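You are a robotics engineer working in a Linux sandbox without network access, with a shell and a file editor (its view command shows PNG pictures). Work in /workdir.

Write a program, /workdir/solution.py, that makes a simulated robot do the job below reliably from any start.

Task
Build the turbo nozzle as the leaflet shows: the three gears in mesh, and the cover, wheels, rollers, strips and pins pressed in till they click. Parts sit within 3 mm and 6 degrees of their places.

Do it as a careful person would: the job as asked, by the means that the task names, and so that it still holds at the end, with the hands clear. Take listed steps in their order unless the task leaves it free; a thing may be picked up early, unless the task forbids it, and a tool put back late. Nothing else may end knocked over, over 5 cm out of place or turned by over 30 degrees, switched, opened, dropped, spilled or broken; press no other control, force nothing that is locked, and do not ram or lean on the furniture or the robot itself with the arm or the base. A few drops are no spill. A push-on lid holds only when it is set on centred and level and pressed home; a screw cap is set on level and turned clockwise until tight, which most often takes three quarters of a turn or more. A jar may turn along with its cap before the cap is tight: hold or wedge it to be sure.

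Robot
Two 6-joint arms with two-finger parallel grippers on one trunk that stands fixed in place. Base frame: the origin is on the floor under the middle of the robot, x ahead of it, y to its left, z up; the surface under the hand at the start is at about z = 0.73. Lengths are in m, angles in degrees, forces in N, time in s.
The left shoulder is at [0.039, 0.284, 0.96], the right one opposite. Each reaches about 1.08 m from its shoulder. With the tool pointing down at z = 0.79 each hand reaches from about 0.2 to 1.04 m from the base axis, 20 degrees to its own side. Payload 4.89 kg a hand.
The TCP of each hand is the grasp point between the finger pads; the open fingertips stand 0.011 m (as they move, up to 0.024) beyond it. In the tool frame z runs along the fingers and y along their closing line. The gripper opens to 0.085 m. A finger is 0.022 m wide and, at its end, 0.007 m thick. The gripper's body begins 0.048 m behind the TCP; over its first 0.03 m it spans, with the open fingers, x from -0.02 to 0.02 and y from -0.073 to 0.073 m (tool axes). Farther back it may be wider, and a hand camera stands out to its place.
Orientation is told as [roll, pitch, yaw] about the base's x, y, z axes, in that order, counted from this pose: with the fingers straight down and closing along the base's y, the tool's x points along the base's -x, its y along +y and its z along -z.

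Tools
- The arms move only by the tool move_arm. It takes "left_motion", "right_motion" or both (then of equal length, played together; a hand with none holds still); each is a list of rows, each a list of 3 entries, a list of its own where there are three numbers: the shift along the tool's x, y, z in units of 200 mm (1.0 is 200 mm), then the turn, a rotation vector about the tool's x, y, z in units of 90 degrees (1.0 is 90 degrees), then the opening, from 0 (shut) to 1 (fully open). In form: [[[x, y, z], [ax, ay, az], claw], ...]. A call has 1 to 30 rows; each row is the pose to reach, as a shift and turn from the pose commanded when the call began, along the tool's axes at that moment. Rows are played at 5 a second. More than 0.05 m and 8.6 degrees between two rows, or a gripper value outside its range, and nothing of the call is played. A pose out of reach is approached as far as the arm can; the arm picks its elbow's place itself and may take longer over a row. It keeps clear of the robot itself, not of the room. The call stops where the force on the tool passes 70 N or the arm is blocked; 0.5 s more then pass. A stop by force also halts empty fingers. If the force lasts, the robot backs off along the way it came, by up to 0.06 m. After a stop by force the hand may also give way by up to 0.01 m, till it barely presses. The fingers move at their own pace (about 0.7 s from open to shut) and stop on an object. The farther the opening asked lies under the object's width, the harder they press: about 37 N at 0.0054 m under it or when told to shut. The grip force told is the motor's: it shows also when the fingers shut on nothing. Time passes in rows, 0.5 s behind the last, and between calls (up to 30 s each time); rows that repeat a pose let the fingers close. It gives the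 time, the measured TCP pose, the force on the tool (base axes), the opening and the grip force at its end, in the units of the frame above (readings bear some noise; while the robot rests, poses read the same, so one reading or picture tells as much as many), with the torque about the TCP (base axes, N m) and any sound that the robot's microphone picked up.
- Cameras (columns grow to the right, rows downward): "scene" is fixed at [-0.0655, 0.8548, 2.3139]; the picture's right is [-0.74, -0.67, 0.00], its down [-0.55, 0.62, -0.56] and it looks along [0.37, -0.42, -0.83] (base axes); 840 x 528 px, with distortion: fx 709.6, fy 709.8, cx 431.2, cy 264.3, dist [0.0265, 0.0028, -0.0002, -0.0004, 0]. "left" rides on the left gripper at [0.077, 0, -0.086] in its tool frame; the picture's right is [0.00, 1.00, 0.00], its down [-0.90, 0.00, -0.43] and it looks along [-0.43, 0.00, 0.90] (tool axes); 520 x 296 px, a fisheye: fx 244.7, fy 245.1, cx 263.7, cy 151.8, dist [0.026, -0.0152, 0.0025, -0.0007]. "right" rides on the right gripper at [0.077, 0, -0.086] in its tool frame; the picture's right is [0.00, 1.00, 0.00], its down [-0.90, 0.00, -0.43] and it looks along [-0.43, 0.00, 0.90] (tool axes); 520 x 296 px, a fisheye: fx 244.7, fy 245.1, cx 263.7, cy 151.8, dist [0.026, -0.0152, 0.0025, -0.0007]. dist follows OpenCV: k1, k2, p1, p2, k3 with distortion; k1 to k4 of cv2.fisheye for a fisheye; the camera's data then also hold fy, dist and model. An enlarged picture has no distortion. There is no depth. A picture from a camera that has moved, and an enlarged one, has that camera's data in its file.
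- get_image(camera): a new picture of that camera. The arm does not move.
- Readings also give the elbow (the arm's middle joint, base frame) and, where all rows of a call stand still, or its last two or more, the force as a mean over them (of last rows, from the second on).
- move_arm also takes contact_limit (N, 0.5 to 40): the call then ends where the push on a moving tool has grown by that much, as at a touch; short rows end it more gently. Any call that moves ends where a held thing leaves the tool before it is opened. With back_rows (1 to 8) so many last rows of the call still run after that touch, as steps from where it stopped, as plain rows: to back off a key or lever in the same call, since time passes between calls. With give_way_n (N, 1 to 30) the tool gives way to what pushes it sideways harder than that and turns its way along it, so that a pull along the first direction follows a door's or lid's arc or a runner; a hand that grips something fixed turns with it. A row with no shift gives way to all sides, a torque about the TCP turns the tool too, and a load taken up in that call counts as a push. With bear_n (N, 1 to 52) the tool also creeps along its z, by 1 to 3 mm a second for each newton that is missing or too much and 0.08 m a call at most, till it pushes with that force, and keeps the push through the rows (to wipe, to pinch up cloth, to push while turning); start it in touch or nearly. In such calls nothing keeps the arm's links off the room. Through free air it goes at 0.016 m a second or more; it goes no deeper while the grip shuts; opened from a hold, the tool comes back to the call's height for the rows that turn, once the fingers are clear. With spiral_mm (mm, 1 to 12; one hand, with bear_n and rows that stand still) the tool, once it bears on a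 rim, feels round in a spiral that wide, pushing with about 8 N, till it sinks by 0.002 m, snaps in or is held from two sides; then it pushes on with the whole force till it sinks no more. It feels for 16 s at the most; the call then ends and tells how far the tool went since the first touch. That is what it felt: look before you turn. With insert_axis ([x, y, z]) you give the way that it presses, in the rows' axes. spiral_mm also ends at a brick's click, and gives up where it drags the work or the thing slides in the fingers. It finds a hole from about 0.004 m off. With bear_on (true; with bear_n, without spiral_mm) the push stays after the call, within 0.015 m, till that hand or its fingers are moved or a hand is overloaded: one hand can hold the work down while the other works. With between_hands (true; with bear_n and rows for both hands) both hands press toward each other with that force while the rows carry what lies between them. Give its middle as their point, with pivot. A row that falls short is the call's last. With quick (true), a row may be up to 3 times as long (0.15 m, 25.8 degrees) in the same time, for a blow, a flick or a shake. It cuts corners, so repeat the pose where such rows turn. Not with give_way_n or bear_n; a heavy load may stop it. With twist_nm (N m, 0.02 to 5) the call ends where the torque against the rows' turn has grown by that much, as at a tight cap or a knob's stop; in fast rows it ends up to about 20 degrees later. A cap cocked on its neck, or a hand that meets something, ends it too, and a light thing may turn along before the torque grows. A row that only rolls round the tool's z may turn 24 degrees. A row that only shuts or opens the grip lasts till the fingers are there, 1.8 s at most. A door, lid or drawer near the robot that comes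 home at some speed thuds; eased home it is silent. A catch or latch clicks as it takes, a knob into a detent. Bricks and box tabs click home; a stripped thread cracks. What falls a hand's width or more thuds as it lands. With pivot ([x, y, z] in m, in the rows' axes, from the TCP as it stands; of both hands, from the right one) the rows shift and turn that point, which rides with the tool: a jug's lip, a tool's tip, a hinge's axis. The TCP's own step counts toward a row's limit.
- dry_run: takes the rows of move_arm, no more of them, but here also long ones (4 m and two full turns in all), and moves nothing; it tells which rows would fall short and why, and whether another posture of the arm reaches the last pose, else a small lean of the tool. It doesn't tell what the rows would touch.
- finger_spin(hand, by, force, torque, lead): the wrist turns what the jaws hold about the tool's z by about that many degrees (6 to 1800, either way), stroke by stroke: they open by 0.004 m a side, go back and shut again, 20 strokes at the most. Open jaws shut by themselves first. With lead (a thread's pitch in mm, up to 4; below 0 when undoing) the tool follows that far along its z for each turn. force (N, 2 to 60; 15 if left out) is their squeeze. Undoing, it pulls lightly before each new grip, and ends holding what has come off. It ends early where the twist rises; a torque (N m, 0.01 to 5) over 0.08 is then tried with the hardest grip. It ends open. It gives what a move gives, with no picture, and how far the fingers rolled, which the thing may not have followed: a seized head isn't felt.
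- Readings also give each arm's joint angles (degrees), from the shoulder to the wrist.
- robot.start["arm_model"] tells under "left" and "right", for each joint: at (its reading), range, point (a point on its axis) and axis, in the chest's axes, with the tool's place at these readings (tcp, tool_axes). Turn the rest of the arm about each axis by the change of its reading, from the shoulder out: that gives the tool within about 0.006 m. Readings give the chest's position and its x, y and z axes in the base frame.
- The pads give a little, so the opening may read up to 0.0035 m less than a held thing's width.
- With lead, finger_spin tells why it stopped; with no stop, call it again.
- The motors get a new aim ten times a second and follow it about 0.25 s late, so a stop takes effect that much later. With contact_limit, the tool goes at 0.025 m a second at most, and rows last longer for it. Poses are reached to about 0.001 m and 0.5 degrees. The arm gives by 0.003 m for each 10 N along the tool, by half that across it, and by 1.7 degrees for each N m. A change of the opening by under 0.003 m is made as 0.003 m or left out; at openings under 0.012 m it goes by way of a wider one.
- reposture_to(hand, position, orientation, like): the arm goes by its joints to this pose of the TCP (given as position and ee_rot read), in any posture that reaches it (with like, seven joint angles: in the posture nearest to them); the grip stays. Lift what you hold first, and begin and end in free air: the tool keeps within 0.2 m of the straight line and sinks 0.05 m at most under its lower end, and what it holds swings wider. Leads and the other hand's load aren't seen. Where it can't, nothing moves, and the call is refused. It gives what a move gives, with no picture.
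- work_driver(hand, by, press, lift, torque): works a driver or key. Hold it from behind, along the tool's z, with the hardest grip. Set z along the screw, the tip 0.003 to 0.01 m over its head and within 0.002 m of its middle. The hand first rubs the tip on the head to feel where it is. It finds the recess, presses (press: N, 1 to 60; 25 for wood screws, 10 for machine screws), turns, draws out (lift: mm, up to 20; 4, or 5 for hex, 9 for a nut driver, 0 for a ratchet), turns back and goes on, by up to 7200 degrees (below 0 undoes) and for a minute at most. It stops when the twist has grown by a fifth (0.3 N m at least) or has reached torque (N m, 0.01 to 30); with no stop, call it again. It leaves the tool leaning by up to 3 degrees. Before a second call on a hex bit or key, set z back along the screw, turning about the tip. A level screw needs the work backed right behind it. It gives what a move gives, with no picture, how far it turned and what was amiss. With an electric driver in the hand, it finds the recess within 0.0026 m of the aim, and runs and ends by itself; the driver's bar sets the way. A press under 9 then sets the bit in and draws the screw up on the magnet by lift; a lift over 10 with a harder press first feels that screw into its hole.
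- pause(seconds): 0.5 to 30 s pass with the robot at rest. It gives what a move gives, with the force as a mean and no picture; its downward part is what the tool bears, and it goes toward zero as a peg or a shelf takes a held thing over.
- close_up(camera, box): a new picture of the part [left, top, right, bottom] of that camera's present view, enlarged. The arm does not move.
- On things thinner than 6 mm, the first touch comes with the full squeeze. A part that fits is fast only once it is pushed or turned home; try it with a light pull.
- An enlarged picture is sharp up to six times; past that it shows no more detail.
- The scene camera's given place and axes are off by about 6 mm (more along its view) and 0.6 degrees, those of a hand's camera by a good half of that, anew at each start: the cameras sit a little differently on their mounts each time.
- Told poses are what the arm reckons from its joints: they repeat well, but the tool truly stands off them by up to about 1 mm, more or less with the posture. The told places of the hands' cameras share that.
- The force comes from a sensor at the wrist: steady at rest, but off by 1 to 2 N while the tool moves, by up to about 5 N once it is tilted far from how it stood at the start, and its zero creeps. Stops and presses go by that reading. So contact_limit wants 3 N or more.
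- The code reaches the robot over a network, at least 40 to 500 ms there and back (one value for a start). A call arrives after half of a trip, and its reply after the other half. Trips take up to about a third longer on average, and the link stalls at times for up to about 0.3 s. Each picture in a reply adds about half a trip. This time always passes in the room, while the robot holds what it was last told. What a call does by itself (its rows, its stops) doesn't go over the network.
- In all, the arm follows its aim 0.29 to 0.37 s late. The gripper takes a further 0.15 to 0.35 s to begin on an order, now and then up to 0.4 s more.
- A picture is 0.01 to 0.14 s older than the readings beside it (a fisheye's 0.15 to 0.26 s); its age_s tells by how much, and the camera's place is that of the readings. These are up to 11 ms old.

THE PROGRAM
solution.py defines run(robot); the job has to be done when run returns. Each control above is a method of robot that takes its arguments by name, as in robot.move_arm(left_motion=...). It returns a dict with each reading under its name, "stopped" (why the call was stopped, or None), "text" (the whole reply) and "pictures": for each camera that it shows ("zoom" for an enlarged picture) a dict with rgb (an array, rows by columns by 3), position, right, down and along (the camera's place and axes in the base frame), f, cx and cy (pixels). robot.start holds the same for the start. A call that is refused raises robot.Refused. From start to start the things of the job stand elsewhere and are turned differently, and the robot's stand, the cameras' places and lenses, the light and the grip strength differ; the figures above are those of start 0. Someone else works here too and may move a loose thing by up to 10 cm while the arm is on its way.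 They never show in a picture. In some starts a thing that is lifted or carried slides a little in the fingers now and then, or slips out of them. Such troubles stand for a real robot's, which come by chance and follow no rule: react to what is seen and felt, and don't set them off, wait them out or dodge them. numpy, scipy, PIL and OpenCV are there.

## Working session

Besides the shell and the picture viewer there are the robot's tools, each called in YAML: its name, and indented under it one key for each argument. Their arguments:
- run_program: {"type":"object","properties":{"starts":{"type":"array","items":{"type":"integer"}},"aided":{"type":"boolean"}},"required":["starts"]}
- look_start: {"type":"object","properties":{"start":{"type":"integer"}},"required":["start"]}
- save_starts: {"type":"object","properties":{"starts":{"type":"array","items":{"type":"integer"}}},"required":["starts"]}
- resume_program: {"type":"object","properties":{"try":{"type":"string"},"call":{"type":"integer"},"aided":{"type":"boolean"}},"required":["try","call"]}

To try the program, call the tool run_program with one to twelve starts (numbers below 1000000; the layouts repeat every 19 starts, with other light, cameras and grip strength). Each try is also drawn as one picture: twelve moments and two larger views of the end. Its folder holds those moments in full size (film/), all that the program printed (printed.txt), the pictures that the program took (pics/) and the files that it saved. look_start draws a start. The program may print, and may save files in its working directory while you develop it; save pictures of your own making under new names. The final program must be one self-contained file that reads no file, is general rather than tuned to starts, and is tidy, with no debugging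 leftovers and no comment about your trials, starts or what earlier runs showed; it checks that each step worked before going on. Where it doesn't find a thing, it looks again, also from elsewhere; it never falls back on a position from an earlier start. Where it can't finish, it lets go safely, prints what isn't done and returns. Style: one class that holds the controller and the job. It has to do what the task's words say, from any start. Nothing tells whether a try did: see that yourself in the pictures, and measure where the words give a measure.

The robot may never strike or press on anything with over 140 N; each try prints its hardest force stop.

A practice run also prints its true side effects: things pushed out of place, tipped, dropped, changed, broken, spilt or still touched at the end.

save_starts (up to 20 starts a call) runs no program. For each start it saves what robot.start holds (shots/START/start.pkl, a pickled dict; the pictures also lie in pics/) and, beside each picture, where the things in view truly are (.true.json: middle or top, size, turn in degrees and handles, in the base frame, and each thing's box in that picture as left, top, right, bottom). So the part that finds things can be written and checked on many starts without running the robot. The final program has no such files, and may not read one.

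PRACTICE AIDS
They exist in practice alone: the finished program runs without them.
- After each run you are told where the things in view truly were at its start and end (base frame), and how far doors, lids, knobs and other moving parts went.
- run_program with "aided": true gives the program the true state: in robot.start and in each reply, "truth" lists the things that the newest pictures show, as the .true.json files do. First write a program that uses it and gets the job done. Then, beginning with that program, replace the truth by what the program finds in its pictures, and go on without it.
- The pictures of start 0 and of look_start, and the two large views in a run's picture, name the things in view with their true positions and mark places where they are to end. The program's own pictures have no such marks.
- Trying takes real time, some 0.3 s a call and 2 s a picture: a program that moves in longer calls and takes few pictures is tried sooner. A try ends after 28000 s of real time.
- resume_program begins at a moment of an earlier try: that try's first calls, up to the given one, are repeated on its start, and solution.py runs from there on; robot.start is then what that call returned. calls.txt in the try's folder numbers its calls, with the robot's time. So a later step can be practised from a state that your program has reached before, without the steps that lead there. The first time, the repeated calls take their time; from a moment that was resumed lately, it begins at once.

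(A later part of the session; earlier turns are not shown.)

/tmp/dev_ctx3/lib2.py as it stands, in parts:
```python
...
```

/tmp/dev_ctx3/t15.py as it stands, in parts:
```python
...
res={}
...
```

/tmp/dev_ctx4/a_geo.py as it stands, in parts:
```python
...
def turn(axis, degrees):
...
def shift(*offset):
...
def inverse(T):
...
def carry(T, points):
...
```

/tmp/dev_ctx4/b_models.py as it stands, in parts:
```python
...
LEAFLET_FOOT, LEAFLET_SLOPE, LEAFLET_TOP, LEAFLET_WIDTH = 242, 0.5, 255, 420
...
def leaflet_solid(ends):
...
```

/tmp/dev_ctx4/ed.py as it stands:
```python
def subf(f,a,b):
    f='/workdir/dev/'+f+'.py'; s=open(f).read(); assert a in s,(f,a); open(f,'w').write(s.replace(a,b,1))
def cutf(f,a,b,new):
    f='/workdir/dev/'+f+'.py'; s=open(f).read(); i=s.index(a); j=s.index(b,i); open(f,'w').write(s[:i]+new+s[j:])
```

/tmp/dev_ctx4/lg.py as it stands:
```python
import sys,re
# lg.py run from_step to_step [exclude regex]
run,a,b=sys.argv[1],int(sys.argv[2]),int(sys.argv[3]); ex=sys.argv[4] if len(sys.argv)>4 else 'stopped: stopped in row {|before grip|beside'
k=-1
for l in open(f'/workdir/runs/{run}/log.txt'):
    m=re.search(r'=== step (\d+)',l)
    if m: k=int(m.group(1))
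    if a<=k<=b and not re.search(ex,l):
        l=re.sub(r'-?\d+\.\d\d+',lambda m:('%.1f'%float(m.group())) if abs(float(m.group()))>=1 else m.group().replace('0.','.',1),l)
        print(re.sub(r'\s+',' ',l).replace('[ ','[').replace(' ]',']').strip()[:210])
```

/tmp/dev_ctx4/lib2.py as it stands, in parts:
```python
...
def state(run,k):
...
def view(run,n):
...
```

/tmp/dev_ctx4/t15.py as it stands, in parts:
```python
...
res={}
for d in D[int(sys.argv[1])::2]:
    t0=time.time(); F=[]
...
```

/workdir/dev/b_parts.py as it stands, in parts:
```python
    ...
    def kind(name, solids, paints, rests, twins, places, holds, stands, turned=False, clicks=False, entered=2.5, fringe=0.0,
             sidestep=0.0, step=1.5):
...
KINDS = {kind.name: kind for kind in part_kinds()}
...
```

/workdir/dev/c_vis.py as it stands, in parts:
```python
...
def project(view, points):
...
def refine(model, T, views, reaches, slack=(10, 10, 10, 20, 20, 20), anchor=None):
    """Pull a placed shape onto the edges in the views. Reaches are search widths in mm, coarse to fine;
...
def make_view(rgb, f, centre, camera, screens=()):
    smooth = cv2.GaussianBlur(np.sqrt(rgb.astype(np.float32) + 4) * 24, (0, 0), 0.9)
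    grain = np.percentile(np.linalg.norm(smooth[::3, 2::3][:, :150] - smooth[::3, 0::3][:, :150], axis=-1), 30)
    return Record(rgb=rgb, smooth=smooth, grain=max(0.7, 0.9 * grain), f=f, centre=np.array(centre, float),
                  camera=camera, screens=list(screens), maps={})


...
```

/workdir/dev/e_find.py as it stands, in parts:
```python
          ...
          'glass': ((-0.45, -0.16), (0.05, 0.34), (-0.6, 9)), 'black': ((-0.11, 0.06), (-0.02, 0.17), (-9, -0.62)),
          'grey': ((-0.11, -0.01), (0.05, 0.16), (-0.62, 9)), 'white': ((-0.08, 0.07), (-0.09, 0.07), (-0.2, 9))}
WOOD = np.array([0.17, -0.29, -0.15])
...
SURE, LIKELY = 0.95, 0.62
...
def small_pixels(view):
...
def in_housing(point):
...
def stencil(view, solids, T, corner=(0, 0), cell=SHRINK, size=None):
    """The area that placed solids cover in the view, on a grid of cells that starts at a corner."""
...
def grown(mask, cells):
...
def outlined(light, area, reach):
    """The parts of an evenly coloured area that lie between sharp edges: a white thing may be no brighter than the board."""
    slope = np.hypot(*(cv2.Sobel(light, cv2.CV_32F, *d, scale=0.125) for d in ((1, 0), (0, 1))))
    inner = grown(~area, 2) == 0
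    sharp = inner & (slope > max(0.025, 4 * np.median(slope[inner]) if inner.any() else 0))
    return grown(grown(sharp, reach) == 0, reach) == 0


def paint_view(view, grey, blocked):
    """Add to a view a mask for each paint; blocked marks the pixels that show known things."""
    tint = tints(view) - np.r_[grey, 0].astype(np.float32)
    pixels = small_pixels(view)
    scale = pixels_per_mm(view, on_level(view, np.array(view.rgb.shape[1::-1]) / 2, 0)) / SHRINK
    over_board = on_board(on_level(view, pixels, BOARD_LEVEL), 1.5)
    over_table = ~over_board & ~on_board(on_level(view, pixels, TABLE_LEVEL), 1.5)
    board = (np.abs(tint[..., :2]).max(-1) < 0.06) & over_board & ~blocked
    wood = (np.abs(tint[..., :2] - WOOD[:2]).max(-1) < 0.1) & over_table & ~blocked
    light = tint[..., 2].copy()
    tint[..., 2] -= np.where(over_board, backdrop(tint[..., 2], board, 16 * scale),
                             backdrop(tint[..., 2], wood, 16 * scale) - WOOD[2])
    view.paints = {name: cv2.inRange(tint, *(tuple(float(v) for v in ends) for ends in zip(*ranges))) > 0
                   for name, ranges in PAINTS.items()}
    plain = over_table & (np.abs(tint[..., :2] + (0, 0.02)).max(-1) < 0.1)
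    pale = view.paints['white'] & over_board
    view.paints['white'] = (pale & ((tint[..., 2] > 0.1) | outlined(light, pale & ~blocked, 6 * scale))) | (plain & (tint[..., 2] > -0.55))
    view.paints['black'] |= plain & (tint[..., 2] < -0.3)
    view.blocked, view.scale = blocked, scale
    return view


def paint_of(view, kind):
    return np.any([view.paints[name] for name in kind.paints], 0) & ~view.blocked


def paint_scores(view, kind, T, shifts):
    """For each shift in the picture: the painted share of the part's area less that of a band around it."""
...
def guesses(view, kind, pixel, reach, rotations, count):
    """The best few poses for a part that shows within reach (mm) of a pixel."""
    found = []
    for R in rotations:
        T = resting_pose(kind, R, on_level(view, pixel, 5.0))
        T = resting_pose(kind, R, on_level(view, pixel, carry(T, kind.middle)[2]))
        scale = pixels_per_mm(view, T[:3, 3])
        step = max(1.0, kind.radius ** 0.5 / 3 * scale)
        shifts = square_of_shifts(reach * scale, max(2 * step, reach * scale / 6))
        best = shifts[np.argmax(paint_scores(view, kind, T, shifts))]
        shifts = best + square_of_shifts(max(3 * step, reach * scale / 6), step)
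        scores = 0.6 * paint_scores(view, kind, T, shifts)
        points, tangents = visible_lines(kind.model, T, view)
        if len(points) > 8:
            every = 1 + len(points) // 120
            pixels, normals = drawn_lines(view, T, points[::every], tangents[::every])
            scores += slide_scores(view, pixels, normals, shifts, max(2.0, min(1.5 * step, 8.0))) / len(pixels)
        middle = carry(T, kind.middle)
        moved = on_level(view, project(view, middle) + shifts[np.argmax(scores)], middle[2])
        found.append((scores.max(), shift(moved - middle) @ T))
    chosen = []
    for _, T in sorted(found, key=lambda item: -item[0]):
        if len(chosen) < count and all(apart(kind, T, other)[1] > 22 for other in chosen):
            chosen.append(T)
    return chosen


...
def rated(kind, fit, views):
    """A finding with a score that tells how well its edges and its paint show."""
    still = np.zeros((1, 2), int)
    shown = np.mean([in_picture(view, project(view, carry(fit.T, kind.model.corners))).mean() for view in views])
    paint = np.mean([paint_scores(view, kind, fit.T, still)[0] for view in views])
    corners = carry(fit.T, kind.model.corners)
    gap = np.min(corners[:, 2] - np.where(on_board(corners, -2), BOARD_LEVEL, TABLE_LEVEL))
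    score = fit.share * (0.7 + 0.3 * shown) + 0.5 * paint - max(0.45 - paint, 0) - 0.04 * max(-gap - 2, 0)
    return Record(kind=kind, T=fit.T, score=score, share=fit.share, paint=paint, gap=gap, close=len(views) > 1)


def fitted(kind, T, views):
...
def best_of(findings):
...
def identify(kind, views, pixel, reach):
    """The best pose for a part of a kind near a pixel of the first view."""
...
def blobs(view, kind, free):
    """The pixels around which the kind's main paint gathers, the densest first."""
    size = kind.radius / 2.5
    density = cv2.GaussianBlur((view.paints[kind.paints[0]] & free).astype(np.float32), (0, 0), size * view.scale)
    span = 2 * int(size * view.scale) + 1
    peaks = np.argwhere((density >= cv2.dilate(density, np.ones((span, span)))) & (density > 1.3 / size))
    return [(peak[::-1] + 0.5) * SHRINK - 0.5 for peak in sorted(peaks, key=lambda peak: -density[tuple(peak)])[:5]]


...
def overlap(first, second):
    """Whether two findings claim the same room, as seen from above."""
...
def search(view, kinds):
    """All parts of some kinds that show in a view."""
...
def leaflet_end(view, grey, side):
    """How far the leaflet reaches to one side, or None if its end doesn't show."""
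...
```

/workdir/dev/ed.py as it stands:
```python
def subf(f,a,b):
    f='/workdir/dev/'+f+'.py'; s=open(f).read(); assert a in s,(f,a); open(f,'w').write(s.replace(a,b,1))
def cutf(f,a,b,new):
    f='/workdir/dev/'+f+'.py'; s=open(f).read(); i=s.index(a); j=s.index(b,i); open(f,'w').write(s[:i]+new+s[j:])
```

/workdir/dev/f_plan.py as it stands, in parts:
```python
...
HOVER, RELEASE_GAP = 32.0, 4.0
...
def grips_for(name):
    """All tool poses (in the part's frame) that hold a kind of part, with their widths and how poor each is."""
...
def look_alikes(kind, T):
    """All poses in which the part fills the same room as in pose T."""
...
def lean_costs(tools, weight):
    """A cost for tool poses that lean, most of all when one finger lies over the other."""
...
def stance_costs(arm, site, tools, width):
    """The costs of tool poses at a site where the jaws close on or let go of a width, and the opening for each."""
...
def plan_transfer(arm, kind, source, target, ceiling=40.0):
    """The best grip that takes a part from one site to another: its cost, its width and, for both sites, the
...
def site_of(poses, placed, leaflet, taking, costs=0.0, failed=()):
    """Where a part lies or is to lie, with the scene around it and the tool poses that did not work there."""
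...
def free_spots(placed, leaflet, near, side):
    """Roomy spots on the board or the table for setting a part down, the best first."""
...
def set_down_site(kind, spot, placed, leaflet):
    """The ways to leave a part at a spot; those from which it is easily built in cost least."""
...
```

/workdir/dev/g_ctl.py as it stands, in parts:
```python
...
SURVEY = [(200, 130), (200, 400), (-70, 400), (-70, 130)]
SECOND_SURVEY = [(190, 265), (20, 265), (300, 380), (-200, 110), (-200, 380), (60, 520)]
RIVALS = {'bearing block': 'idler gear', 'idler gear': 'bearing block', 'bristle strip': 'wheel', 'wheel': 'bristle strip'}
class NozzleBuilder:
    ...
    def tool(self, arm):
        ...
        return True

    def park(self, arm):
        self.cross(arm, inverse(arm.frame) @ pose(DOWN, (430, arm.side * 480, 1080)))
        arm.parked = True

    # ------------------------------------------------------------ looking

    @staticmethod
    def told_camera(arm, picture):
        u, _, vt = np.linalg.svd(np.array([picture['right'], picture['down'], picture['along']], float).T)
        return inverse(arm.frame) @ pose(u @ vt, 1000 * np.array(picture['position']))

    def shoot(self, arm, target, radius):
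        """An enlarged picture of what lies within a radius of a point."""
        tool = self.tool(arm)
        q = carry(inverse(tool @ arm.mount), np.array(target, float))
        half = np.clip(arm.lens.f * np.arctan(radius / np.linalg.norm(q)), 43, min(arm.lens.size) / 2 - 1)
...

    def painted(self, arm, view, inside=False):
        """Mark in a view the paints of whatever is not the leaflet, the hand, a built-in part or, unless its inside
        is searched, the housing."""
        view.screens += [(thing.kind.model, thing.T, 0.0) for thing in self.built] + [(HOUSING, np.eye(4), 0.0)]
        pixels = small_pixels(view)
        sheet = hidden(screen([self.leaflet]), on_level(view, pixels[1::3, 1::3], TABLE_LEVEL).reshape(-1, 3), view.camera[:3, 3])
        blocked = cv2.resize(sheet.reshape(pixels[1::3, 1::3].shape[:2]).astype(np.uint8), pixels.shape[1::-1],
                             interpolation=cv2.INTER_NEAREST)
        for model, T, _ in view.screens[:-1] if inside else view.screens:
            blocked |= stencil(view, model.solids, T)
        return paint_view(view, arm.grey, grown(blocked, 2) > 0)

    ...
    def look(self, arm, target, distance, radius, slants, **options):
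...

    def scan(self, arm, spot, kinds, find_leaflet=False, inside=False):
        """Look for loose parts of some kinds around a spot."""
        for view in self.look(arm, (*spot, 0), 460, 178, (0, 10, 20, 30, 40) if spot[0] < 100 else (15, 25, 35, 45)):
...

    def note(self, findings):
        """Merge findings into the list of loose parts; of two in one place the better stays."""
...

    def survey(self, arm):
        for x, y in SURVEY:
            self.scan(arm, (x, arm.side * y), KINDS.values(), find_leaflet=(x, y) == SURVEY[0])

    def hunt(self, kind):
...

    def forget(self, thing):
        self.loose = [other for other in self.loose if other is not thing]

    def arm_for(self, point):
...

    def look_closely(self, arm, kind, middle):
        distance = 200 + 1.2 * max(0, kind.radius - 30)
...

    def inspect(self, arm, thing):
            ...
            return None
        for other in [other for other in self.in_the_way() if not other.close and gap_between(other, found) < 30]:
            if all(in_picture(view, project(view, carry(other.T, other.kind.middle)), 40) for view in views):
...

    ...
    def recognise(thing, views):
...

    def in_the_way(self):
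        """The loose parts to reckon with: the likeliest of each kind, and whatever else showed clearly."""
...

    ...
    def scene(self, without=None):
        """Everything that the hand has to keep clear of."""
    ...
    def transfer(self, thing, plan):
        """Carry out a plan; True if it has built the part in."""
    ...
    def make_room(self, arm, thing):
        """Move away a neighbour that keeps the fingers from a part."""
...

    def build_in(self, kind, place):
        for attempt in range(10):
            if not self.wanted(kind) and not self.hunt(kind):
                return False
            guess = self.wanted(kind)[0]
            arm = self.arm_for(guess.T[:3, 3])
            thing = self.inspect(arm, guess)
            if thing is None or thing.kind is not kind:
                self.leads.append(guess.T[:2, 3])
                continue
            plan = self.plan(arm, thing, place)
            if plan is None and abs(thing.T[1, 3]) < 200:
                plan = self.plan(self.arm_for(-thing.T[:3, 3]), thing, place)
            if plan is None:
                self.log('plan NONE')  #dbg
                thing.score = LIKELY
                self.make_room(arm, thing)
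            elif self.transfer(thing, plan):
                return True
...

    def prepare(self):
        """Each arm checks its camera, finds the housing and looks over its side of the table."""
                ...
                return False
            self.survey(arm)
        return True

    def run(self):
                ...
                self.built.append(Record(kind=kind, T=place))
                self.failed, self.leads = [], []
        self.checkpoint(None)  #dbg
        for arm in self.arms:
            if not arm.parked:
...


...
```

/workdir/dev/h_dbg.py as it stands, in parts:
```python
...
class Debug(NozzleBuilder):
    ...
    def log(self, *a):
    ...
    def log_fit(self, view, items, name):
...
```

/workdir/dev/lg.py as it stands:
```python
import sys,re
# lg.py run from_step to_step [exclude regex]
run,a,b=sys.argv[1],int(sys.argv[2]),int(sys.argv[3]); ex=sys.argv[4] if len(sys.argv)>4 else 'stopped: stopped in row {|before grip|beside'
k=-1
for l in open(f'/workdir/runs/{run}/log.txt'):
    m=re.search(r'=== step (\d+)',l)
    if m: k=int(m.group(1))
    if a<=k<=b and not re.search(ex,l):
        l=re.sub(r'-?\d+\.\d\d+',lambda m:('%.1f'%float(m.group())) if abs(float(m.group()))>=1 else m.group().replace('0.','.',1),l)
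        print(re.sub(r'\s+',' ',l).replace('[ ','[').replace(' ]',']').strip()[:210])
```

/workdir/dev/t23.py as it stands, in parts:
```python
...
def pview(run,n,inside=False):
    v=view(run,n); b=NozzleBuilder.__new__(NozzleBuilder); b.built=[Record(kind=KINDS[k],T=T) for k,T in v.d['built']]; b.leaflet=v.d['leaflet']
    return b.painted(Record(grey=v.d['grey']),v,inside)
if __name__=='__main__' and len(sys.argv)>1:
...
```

```bash
cd /workdir; export OMP_NUM_THREADS=1 OPENBLAS_NUM_THREADS=1; python3 - <<'EOF'
exec(open('/workdir/dev/ed.py').read())
subf('e_find',"""    pale = view.paints['white'] & over_board
    view.paints['white'] = (pale & ((tint[..., 2] > 0.1) | outlined(light, pale & ~blocked, 6 * scale))) | (plain & (tint[..., 2] > -0.55))
""","""    view.paints['pale'] &= over_board
    view.paints['white'] = (view.paints['pale'] & (tint[..., 2] > 0.1)) | (plain & (tint[..., 2] > -0.55))
    view.paints['whitish'] = view.paints['white'] | outlined(light, view.paints['pale'] & ~blocked, 6 * scale)
""")
subf('e_find',"'white': ((-0.08, 0.07), (-0.09, 0.07), (-0.2, 9))}","'pale': ((-0.08, 0.07), (-0.09, 0.07), (-0.3, 9))}")
subf('e_find',"    return grown(grown(sharp, reach) == 0, reach) == 0","    return area & (grown(grown(sharp, reach) == 0, reach) == 0)")
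subf('e_find',"        scores = 0.6 * paint_scores(view, kind, T, shifts)\n","        scores = (0.25 if is_white(kind) else 0.6) * paint_scores(view, kind, T, shifts)\n")
subf('e_find',"def paint_of(",'''def is_white(kind):
    return kind.paints == ['white']


def paint_of(''')
subf('e_find',"""    corners = carry(fit.T, kind.model.corners)
    gap""","""    if is_white(kind):
        pale = np.mean([view.paints['pale'][stencil(view, kind.model.solids, fit.T) > 0].sum() /
                        (stencil(view, kind.model.solids, fit.T).sum() + 1) for view in views])
        paint = max(paint, 0.45 * min(pale / 0.8, 1) ** 2)
    corners = carry(fit.T, kind.model.corners)
    gap""")
subf('e_find',"""    density = cv2.GaussianBlur((view.paints[kind.paints[0]] & free).astype(np.float32), (0, 0), size * view.scale)
""","""    paint = view.paints['whitish' if is_white(kind) else kind.paints[0]]
    density = cv2.GaussianBlur((paint & free).astype(np.float32), (0, 0), size * view.scale)
""")
EOF
sed -i 's/^for d in D\[int(sys.argv\[1\])::2\]:/for d in D[int(sys.argv[1])::2]:/' dev/t15.py; python3 dev/t16.py | tail -10 | cut -c1-150 > /tmp/old.txt; (python3 dev/t15.py 0 >/dev/null & python3 dev/t15.py 1 > /dev/null; wait); python3 dev/t16.py | cut -c1-150; head -3 /tmp/old.txt; python3 dev/t23.py 1
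```

```text
false 0 bearing block 0.94 0.72 0.45 [  18.49 -382.35   12.01] r_s11.png [285.9  407.59]
weak 1 3 idler gear e 0.8 score 0.76 9
false 2 bearing block 0.82 0.59 0.45 [-68.92 134.17  11.99] l_s00.png [260.22 293.63]
false 3 bearing block 0.88 0.78 0.45 [115.58 180.66  11.99] l_s00.png [323.97 525.02]
false 3 bearing block 0.81 0.65 0.45 [  11.53 -210.79   16.02] r_s11.png [508.93 400.73]
MISSED 4 5 sole 99 0
false 6 bearing block 0.86 0.64 0.45 [ 153.29 -392.77   12.  ] r_s10.png [270.31 233.78]
false 8 idler gear 0.80 0.75 0.41 [453.19 282.07  -1.35] l_s01.png [414.88 518.22]
false 11 bearing block 0.84 0.61 0.45 [-69.21 -25.64  16.04] l_s00.png [ 46.77 295.06]
weak 12 2 brush roll e 12.8 score 0.77 171
MISSED 12 3 idler gear 133 27
false 12 bearing block 0.90 0.67 0.45 [107.23 364.77  15.98] l_s10.png [213.82 155.83]
false 12 idler gear 0.83 0.73 0.45 [108.96  40.08  10.6 ] r_s00.png [470.81 518.06]
false 12 bearing block 0.80 0.58 0.45 [ 55.8  393.02  12.  ] l_s10.png [256.17  65.74]
MISSED 14 3 idler gear 246 9
false 14 bearing block 0.98 0.67 0.61 [140.86 416.06   3.97] l_s10.png [286.5  192.85]
false 15 bearing block 0.88 0.70 0.45 [-69.36 217.96  15.95] l_s11.png [ 16.86 285.15]
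MISSED 16 2 brush roll 33 118
false 16 bearing block 0.86 0.63 0.45 [-69.14 130.84  12.02] l_s00.png [258.14 289.03]
false 16 brush roll 0.85 0.58 0.71 [368.4  275.42   3.46] l_s01.png [421.08 479.63]
false 18 idler gear 0.88 0.70 0.57 [453.96 286.52  -1.36] l_s01.png [417.83 517.18]
bearing block good [0.93 1.01 1.17] err [1.26 1.93 6.65] bad 38 [0.9  0.94 0.98]
idler gear good [0.76 0.9  1.  ] err [1.21 2.25 3.8 ] bad 42 [0.8  0.83 0.88]
turbine good [0.95 0.97 1.01] err [2.6  3.37 3.99] bad 0 []
brush roll good [0.77 0.84 0.96] err [ 2.83  6.35 12.85] bad 1 [0.85]
cover good [1.04 1.09 1.22] err [1.94 5.03 7.67] bad 0 []
roller good [0.86 0.94 1.  ] err [1.79 3.98 4.81] bad 0 []
bristle strip good [0.95 1.09 1.18] err [ 2.49  9.4  10.23] bad 0 []
wheel good [1.01 1.05 1.17] err [1.82 4.82 8.83] bad 6 [0.75 0.77 0.77]
sole good [0.91 0.99 1.05] err [1.5  2.06 2.31] bad 0 []
lock pin good [1.03 1.1  1.15] err [1.35 2.65 9.78] bad 1 [0.63]
bearing block good [0.93 0.98 1.17] err [1.58 2.3  3.16] bad 4 [0.68 0.75 0.98]
idler gear good [0.67 0.88 0.97] err [1.23 1.95 3.21] bad 3 [0.63 0.67 0.82]
turbine good [0.96 0.98 1.01] err [1.73 3.11 3.34] bad 0 []
016_start38 33 [('idler', [64.0, 304.0, 11.0], 0.88, 0.65, 0.45)]
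016_start38 36 []
016_start38 41 [('beari', [96.0, 368.0, 16.0], 0.68, 0.46, 0.45), ('beari', [171.0, 160.0, 16.0], 0.65, 0.43, 0.45), ('idler', [101.0, 368.0, 9.0], 1.03, 0.8, 0.45)]
016_start38 45 [('beari', [99.0, 368.0, 16.0], 0.83, 0.6, 0.45), ('beari', [206.0, 362.0, 12.0], 0.79, 0.57, 0.45), ('idler', [102.0, 368.0, 8.0], 0.98, 0.76, 0.45), ('idler', [209.0, 348.0, 11.0], 0.64, 0.42, 0.45), ('idler', [349.0, 331.0, -1.0], 0.67, 0.49, 0.42)]
016_start39 20 [('beari', [-34.0, 333.0, 12.0], 0.72, 0.79, 0.35), ('beari', [117.0, 180.0, 12.0], 0.88, 0.81, 0.44), ('idler', [108.0, 183.0, 11.0], 0.81, 0.77, 0.41)]
016_start40 20 [('beari', [110.0, 186.0, 16.0], 0.66, 0.56, 0.44), ('beari', [35.0, 194.0, 16.0], 0.67, 0.45, 0.45), ('beari', [-69.0, 137.0, 12.0], 0.82, 0.59, 0.45), ('idler', [116.0, 182.0, 11.0], 0.79, 0.73, 0.45), ('idler', [37.0, 199.0, 9.0], 0.7, 0.48, 0.45), ('idler', [110.0, 140.0, 11.0], 0.65, 0.41, 0.61)]
016_start42 19 [('beari', [41.0, 417.0, 4.0], 1.2, 0.76, 0.88), ('beari', [8.0, 186.0, 12.0], 0.87, 0.89, 0.45)]
016_start45 19 [('beari', [-118.0, 305.0, 0.0], 1.28, 0.79, 0.97), ('beari', [11.0, 195.0, 16.0], 0.7, 0.91, 0.31), ('beari', [90.0, 366.0, 12.0], 0.7, 0.52, 0.45), ('idler', [11.0, 202.0, 9.0], 0.8, 0.69, 0.44), ('idler', [88.0, 366.0, 11.0], 0.94, 0.71, 0.45)]
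```

```bash
cd /workdir; export OMP_NUM_THREADS=1 OPENBLAS_NUM_THREADS=1; python3 - <<'EOF'
exec(open('/workdir/dev/ed.py').read())
subf('e_find','''def is_white(kind):
    return kind.paints == ['white']
''','''def by_outline(view, kind):
    """A white part may hardly stand out from the board; where it is sought above all, its outline has to do."""
    return view.sought is kind and kind.paints == ['white']
''')
subf('e_find',"(0.25 if is_white(kind) else 0.6)","(0.25 if by_outline(view, kind) else 0.6)")
subf('e_find',"""    if is_white(kind):
        pale = np.mean([view.paints['pale'][stencil(view, kind.model.solids, fit.T) > 0].sum() /
                        (stencil(view, kind.model.solids, fit.T).sum() + 1) for view in views])
""","""    if by_outline(views[0], kind):
        area = stencil(views[0], kind.model.solids, fit.T) > 0
        pale = views[0].paints['pale'][area].sum() / (area.sum() + 1)
""")
subf('e_find',"'whitish' if is_white(kind)","'whitish' if by_outline(view, kind)")
subf('c_vis',"screens=list(screens), maps={})","screens=list(screens), maps={}, sought=None)")
subf('g_ctl',"def painted(self, arm, view, inside=False):","def painted(self, arm, view, sought, inside):")
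subf('g_ctl',"        pixels = small_pixels(view)\n        sheet","        view.sought, pixels = sought, small_pixels(view)\n        sheet")
cutf('g_ctl',"    def scan(self","    def note(",'''    def scan(self, arm, spot, sought=None, inside=False):
        """Look for loose parts around a spot; inside tells whether to search the housing too."""
        for view in self.look(arm, (*spot, 0), 460, 178, (0, 10, 20, 30, 40) if spot[0] < 100 else (15, 25, 35, 45)):
            end = leaflet_end(view, arm.grey, arm.side) if (spot[0], abs(spot[1])) == SURVEY[0] and not sought else None
            if end is not None:
                self.leaflet = leaflet_solid(sorted((end, end - arm.side * LEAFLET_WIDTH)))
            found = search(self.painted(arm, view, sought, inside), [kind for kind in KINDS.values() if self.missing(kind)])
            self.log('scan', np.array(spot), [(t.kind.name, t.T[:3, 3].round().tolist(), round(float(t.score), 2)) for t in found if sought in (None, t.kind)], 'pic', self.n)  #dbg
            self.note(found)

''')
cutf('g_ctl',"    def survey(self","    def forget(",'''    def missing(self, kind):
        return len(kind.places) - sum(thing.kind is kind for thing in self.built)

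    def wanted(self, kind):
        """The likeliest loose parts of a kind, as many as are still to be built in."""
        alike = [thing for thing in self.loose if thing.kind is kind]
        return sorted(alike, key=lambda thing: -thing.score - thing.close)[:self.missing(kind)]

    def find(self, kind):
        """A loose part of a kind, closely seen. If it isn't where it was, it is sought nearby, in the housing and all
        over the table, and then once more with close looks from another side."""
        for slants in ((12, 22, 32), (36, 28, 0)):
            spots = [((20, 0), True)] + [((x, side * y), False) for x, y in SURVEY + WIDER_SURVEY for side in (1, -1)]
            dismissed = []
            while self.wanted(kind) or self.leads or spots:
                if not self.wanted(kind):
                    spot, inside = (self.leads.pop(), False) if self.leads else spots.pop(0)
                    self.scan(self.arm_for(spot), spot, kind, inside)
                    continue
                guess = self.wanted(kind)[0]
                self.forget(guess)
                if any(overlap(guess, other) for other in dismissed):
                    continue
                thing = self.inspect(self.arm_for(guess.T[:3, 3]), guess, slants)
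                if thing and thing.kind is kind:
                    return thing
                dismissed.append(guess)
                if guess.close or guess.score > SURE:
                    self.leads.append(guess.T[:2, 3])
        return None

''')
cutf('g_ctl',"    def look_closely(self","        for other in [other for other in self.in_the_way() if not other.close",'''    def look_closely(self, arm, kind, middle, slants=(12, 22, 32)):
        distance = 200 + 1.2 * max(0, kind.radius - 30)
        return self.look(arm, middle, distance, max(60, kind.radius + 25), slants, offsets=(-0.27 * distance, 0.27 * distance))

    def inspect(self, arm, thing, slants=(12, 22, 32)):
        """Look closely from two sides where a part is thought to be; what is truly there takes its place in the list."""
        kind, middle = thing.kind, carry(thing.T, thing.kind.middle)
        views = [self.painted(arm, view, kind, in_housing(middle)) for view in self.look_closely(arm, kind, middle, slants)]
        self.forget(thing)
        if not views:
            return None
        found = self.recognise(thing, views)
        self.log('inspect', kind.name, '->', found.kind.name, found.T[:3, 3], found.T[2, :3], found.score, found.share, found.paint, found.gap, 'pic', self.n)  #dbg
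        self.log_fit(views[0], [(found.kind.model, found.T)], 'inspect')  #dbg
        if found.score < LIKELY:
            return None
        if found.kind.name == 'sole':
            found.T = self.right_way_round(arm, found)
''')
cutf('g_ctl',"    @staticmethod\n    def recognise","    def in_the_way(",'''    def recognise(self, thing, views):
        """What shows in some views where a part is thought to be: that part or one that looks much like it."""
        kind, pixel = thing.kind, project(views[0], carry(thing.T, thing.kind.middle))
        found = best_of([identify(kind, views, pixel, 12 + kind.radius / 6), fitted(kind, thing.T, views)])
        if found.score < SURE and kind.name in RIVALS and self.missing(KINDS[RIVALS[kind.name]]):
            for view in views:
                view.sought = KINDS[RIVALS[kind.name]]
            found = best_of([found, identify(views[0].sought, views, pixel, 15)])
        return found

    def right_way_round(self, arm, sole):
        """The sole's long sides differ only by a gap in one wall, which shows from aslant."""
        heading = (np.degrees(np.arctan2(sole.T[1, 0], sole.T[0, 0])) + 90) % 180 - 90
        views = self.look(arm, carry(sole.T, sole.kind.middle), 220, 80, (30, 38, 46), headings=(arm.side * heading,))
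        poses = [sole.T, sole.T @ turn(Z, 180)]
        shares = [refine(sole.kind.model, T, views, (2, 1.2, 0.7), (1,) * 6).even_share for T in poses]
        self.log('way round', np.array(shares))  #dbg
        return poses[np.argmax(shares)]

''')
cutf('g_ctl',"    def build_in(self","    def prepare(",'''    def build_in(self, kind, place):
        for attempt in range(10):
            thing = self.find(kind)
            if thing is None:
                return False
            arm = self.arm_for(thing.T[:3, 3])
            plan = self.plan(arm, thing, place)
            if plan is None and abs(thing.T[1, 3]) < 200:
                plan = self.plan(self.arm_for(-thing.T[:3, 3]), thing, place)
            if plan is None:
                self.log('plan NONE')  #dbg
                thing.score = LIKELY
                self.make_room(arm, thing)
            elif self.transfer(thing, plan):
                return True
        return False

''')
subf('g_ctl',"            self.survey(arm)\n","            for x, y in SURVEY:\n                self.scan(arm, (x, arm.side * y))\n")
subf('g_ctl',"SECOND_SURVEY =","WIDER_SURVEY =")
subf('g_ctl',"                self.failed, self.leads = [], []\n","                self.failed, self.leads = [], []\n                self.loose = [thing for thing in self.loose if self.missing(thing.kind)]\n")
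subf('t23',"v,inside)","v,None,inside)")
EOF
cat > dev/t25.py <<'EOF'
exec(open('/workdir/dev/lib2.py').read())
b=state('016_start39',9); kind=KINDS['bristle strip']; arm=b.arms[1]
b.loose=[t for t in b.loose if t.kind is not kind]
for n in (92,):
    v=view('016_start39',n); T=view('016_start39',n-1).tool@shift(0,0,HOVER)@inverse(v.d['held'][1])
thing=Record(kind=kind,T=T,score=1.1,close=True); b.loose.append(thing); print(T.round(2),arm.frame[:3,3])
placed=b.scene(thing); source=site_of(look_alikes(kind,thing.T),placed,b.leaflet,True)
lean=lambda T:(round(np.degrees(np.arccos(-T[2,2]))),T[:2,2].round(1).tolist())
for spot in free_spots(b.scene(),b.leaflet,thing.T[:3,3],arm.side)+[np.array([-30,-380.,0]),np.array([60,-480.,0])]:
    t0=time.time(); p=plan_transfer(arm,kind,source,set_down_site(kind,spot,placed,b.leaflet))
    print(spot,p and (round(p.cost,1),p.width,lean(p.take.tool),lean(p.put.tool),p.put.part[2,:3].round(1),p.put.part[:2,2].round(1)),round(time.time()-t0,1))
g=grips_for(kind.name); tools=T@g.poses; L=lean_costs(tools,1.0); ok=np.isfinite(L)
c,o=np.full(len(L),np.inf),None
for w in (11.6,70):
    m=ok&(g.widths==w); c[m]=stance_costs(arm,source,tools[m],w)[0]
ang=np.degrees(np.arccos(np.clip(-g.poses[:,2,2],-1,1))).round()
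for w in (11.6,70):
  print(w,[(int(a),round(float((c+L+g.costs)[(ang==a)&(g.widths==w)].min()),1)) for a in np.unique(ang[g.widths==w]) if ok[(ang==a)&(g.widths==w)].any()])
EOF
python3 dev/t25.py; python3 dev/lg.py 016_start39 9 9 | grep plan | tail -3; python3 dev/lg.py 016_start40 8 8 | grep "plan\|insp"
```

```text
[[  -0.05   -0.     -1.   -133.97]
 [  -0.01   -1.      0.   -370.21]
 [  -1.      0.01    0.05   -7.79]
 [   0.      0.      0.      1.  ]] [590.87 -11.19 743.57]
[-140. -260.    0.] (np.float64(12.0), np.float64(70.0), (3, [-0.1, -0.0]), (0, [-0.0, -0.0]), array([-1.,  0.,  0.]), array([-1., -0.])) 2.0
[-190. -210.    0.] (np.float64(12.0), np.float64(70.0), (3, [-0.1, -0.0]), (0, [-0.0, -0.0]), array([-1.,  0.,  0.]), array([-1., -0.])) 1.2
[-140. -160.    0.] (np.float64(12.0), np.float64(70.0), (3, [-0.1, -0.0]), (0, [-0.0, -0.0]), array([-1.,  0.,  0.]), array([-1., -0.])) 1.3
[ -30. -380.    0.] (np.float64(12.0), np.float64(70.0), (3, [-0.1, -0.0]), (0, [-0.0, -0.0]), array([-1.,  0.,  0.]), array([-1., -0.])) 1.3
[  60. -480.    0.] (np.float64(12.0), np.float64(70.0), (3, [-0.1, -0.0]), (0, [-0.0, -0.0]), array([-1.,  0.,  0.]), array([-1., -0.])) 1.1
11.6 []
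70 [(30, inf), (38, inf), (45, inf), (53, inf), (60, inf), (67, inf), (75, 2.8), (83, 2.0), (90, 2.0), (98, 2.1), (105, 2.4), (112, 2.7), (120, 3.7), (128, 4.5), (135, 5.4), (142, 6.7)]
652 plan right VIA c12.0 w70 3/ 1> 0/ 0 open 82 77 to [-143. -150. -7.4] tip [0.9 0. 0.] pic 105
684 plan right VIA c8.9 w70 -36/ 1> 52/ 0 open 82 77 to [-140. -40. -3.] tip [3.2 0. 2.5] pic 110
723 plan right final c2.5 w12 -0/ 0> 0/ 0 open 24 16 to [36. -92. 21.] tip [0. 0. 3.5] pic 115
409 inspect bristle strip -> bristle strip [-107.5 -401.8 -6.5] [-.99 .03 -0.1] 1.0 .58 .89 -1.0 pic 70
409 plan right VIA c12.1 w70 2/ 2> 8/ 0 open 82 77 to [-143. -290. -7.4] tip [1.1 0. .15] pic 70
440 inspect bristle strip -> bristle strip [-142.3 -289.7 -7.0] [-1. .02 .05] 1.0 .60 .88 -.69 pic 75
440 plan right VIA c12.0 w70 3/ 1> 0/ 0 open 82 77 to [-183. -120. -7.4] tip [0.9 0. 0.] pic 75
472 inspect bristle strip -> bristle strip [-182.8 -119.8 -7.6] [-1. .01 .05] 1.0 .58 .90 -.87 pic 80
472 plan right VIA c12.1 w70 3/ 0> 0/ 0 open 82 77 to [-153. -10. -7.4] tip [0.9 0. 0.] pic 80
504 inspect bristle strip -> bristle strip [-152.9 -9.7 -7.1] [-1. .01 .03] 1.0 .59 .89 -.31 pic 85
504 plan right VIA c7.9 w70 -36/ 1> 52/ 0 open 82 77 to [-190. -120. -3.] tip [2.0 0. 1.5] pic 85
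540 inspect bristle strip -> bristle strip [-190.4 -119.9 -2.9] [0. .01 1.] .89 .49 .80 -.08 pic 90
540 plan right final c2.6 w12 -0/ 0> 0/ 0 open 24 16 to [36. 92. 21.] tip [0. 0. 3.5] pic 90
```

```bash
cd /workdir; ls; wc -l dev/[a-h]_*.py; ls runs | tail -20
```

```text
dev
pics
runs
shots
solution.py
start0
   196 dev/a_geo.py
   110 dev/b_models.py
    85 dev/b_parts.py
   203 dev/c_vis.py
    56 dev/d_kin.py
   302 dev/e_find.py
   252 dev/f_plan.py
   628 dev/g_ctl.py
    66 dev/h_dbg.py
  1898 total
014_start1
015_start20
015_start21
015_start22
015_start23
015_start24
015_start25
016_start38
016_start39
016_start40
016_start41
016_start42
016_start43
016_start44
016_start45
017_start42
018_start42
019_start39
019_start40
019_start42
```

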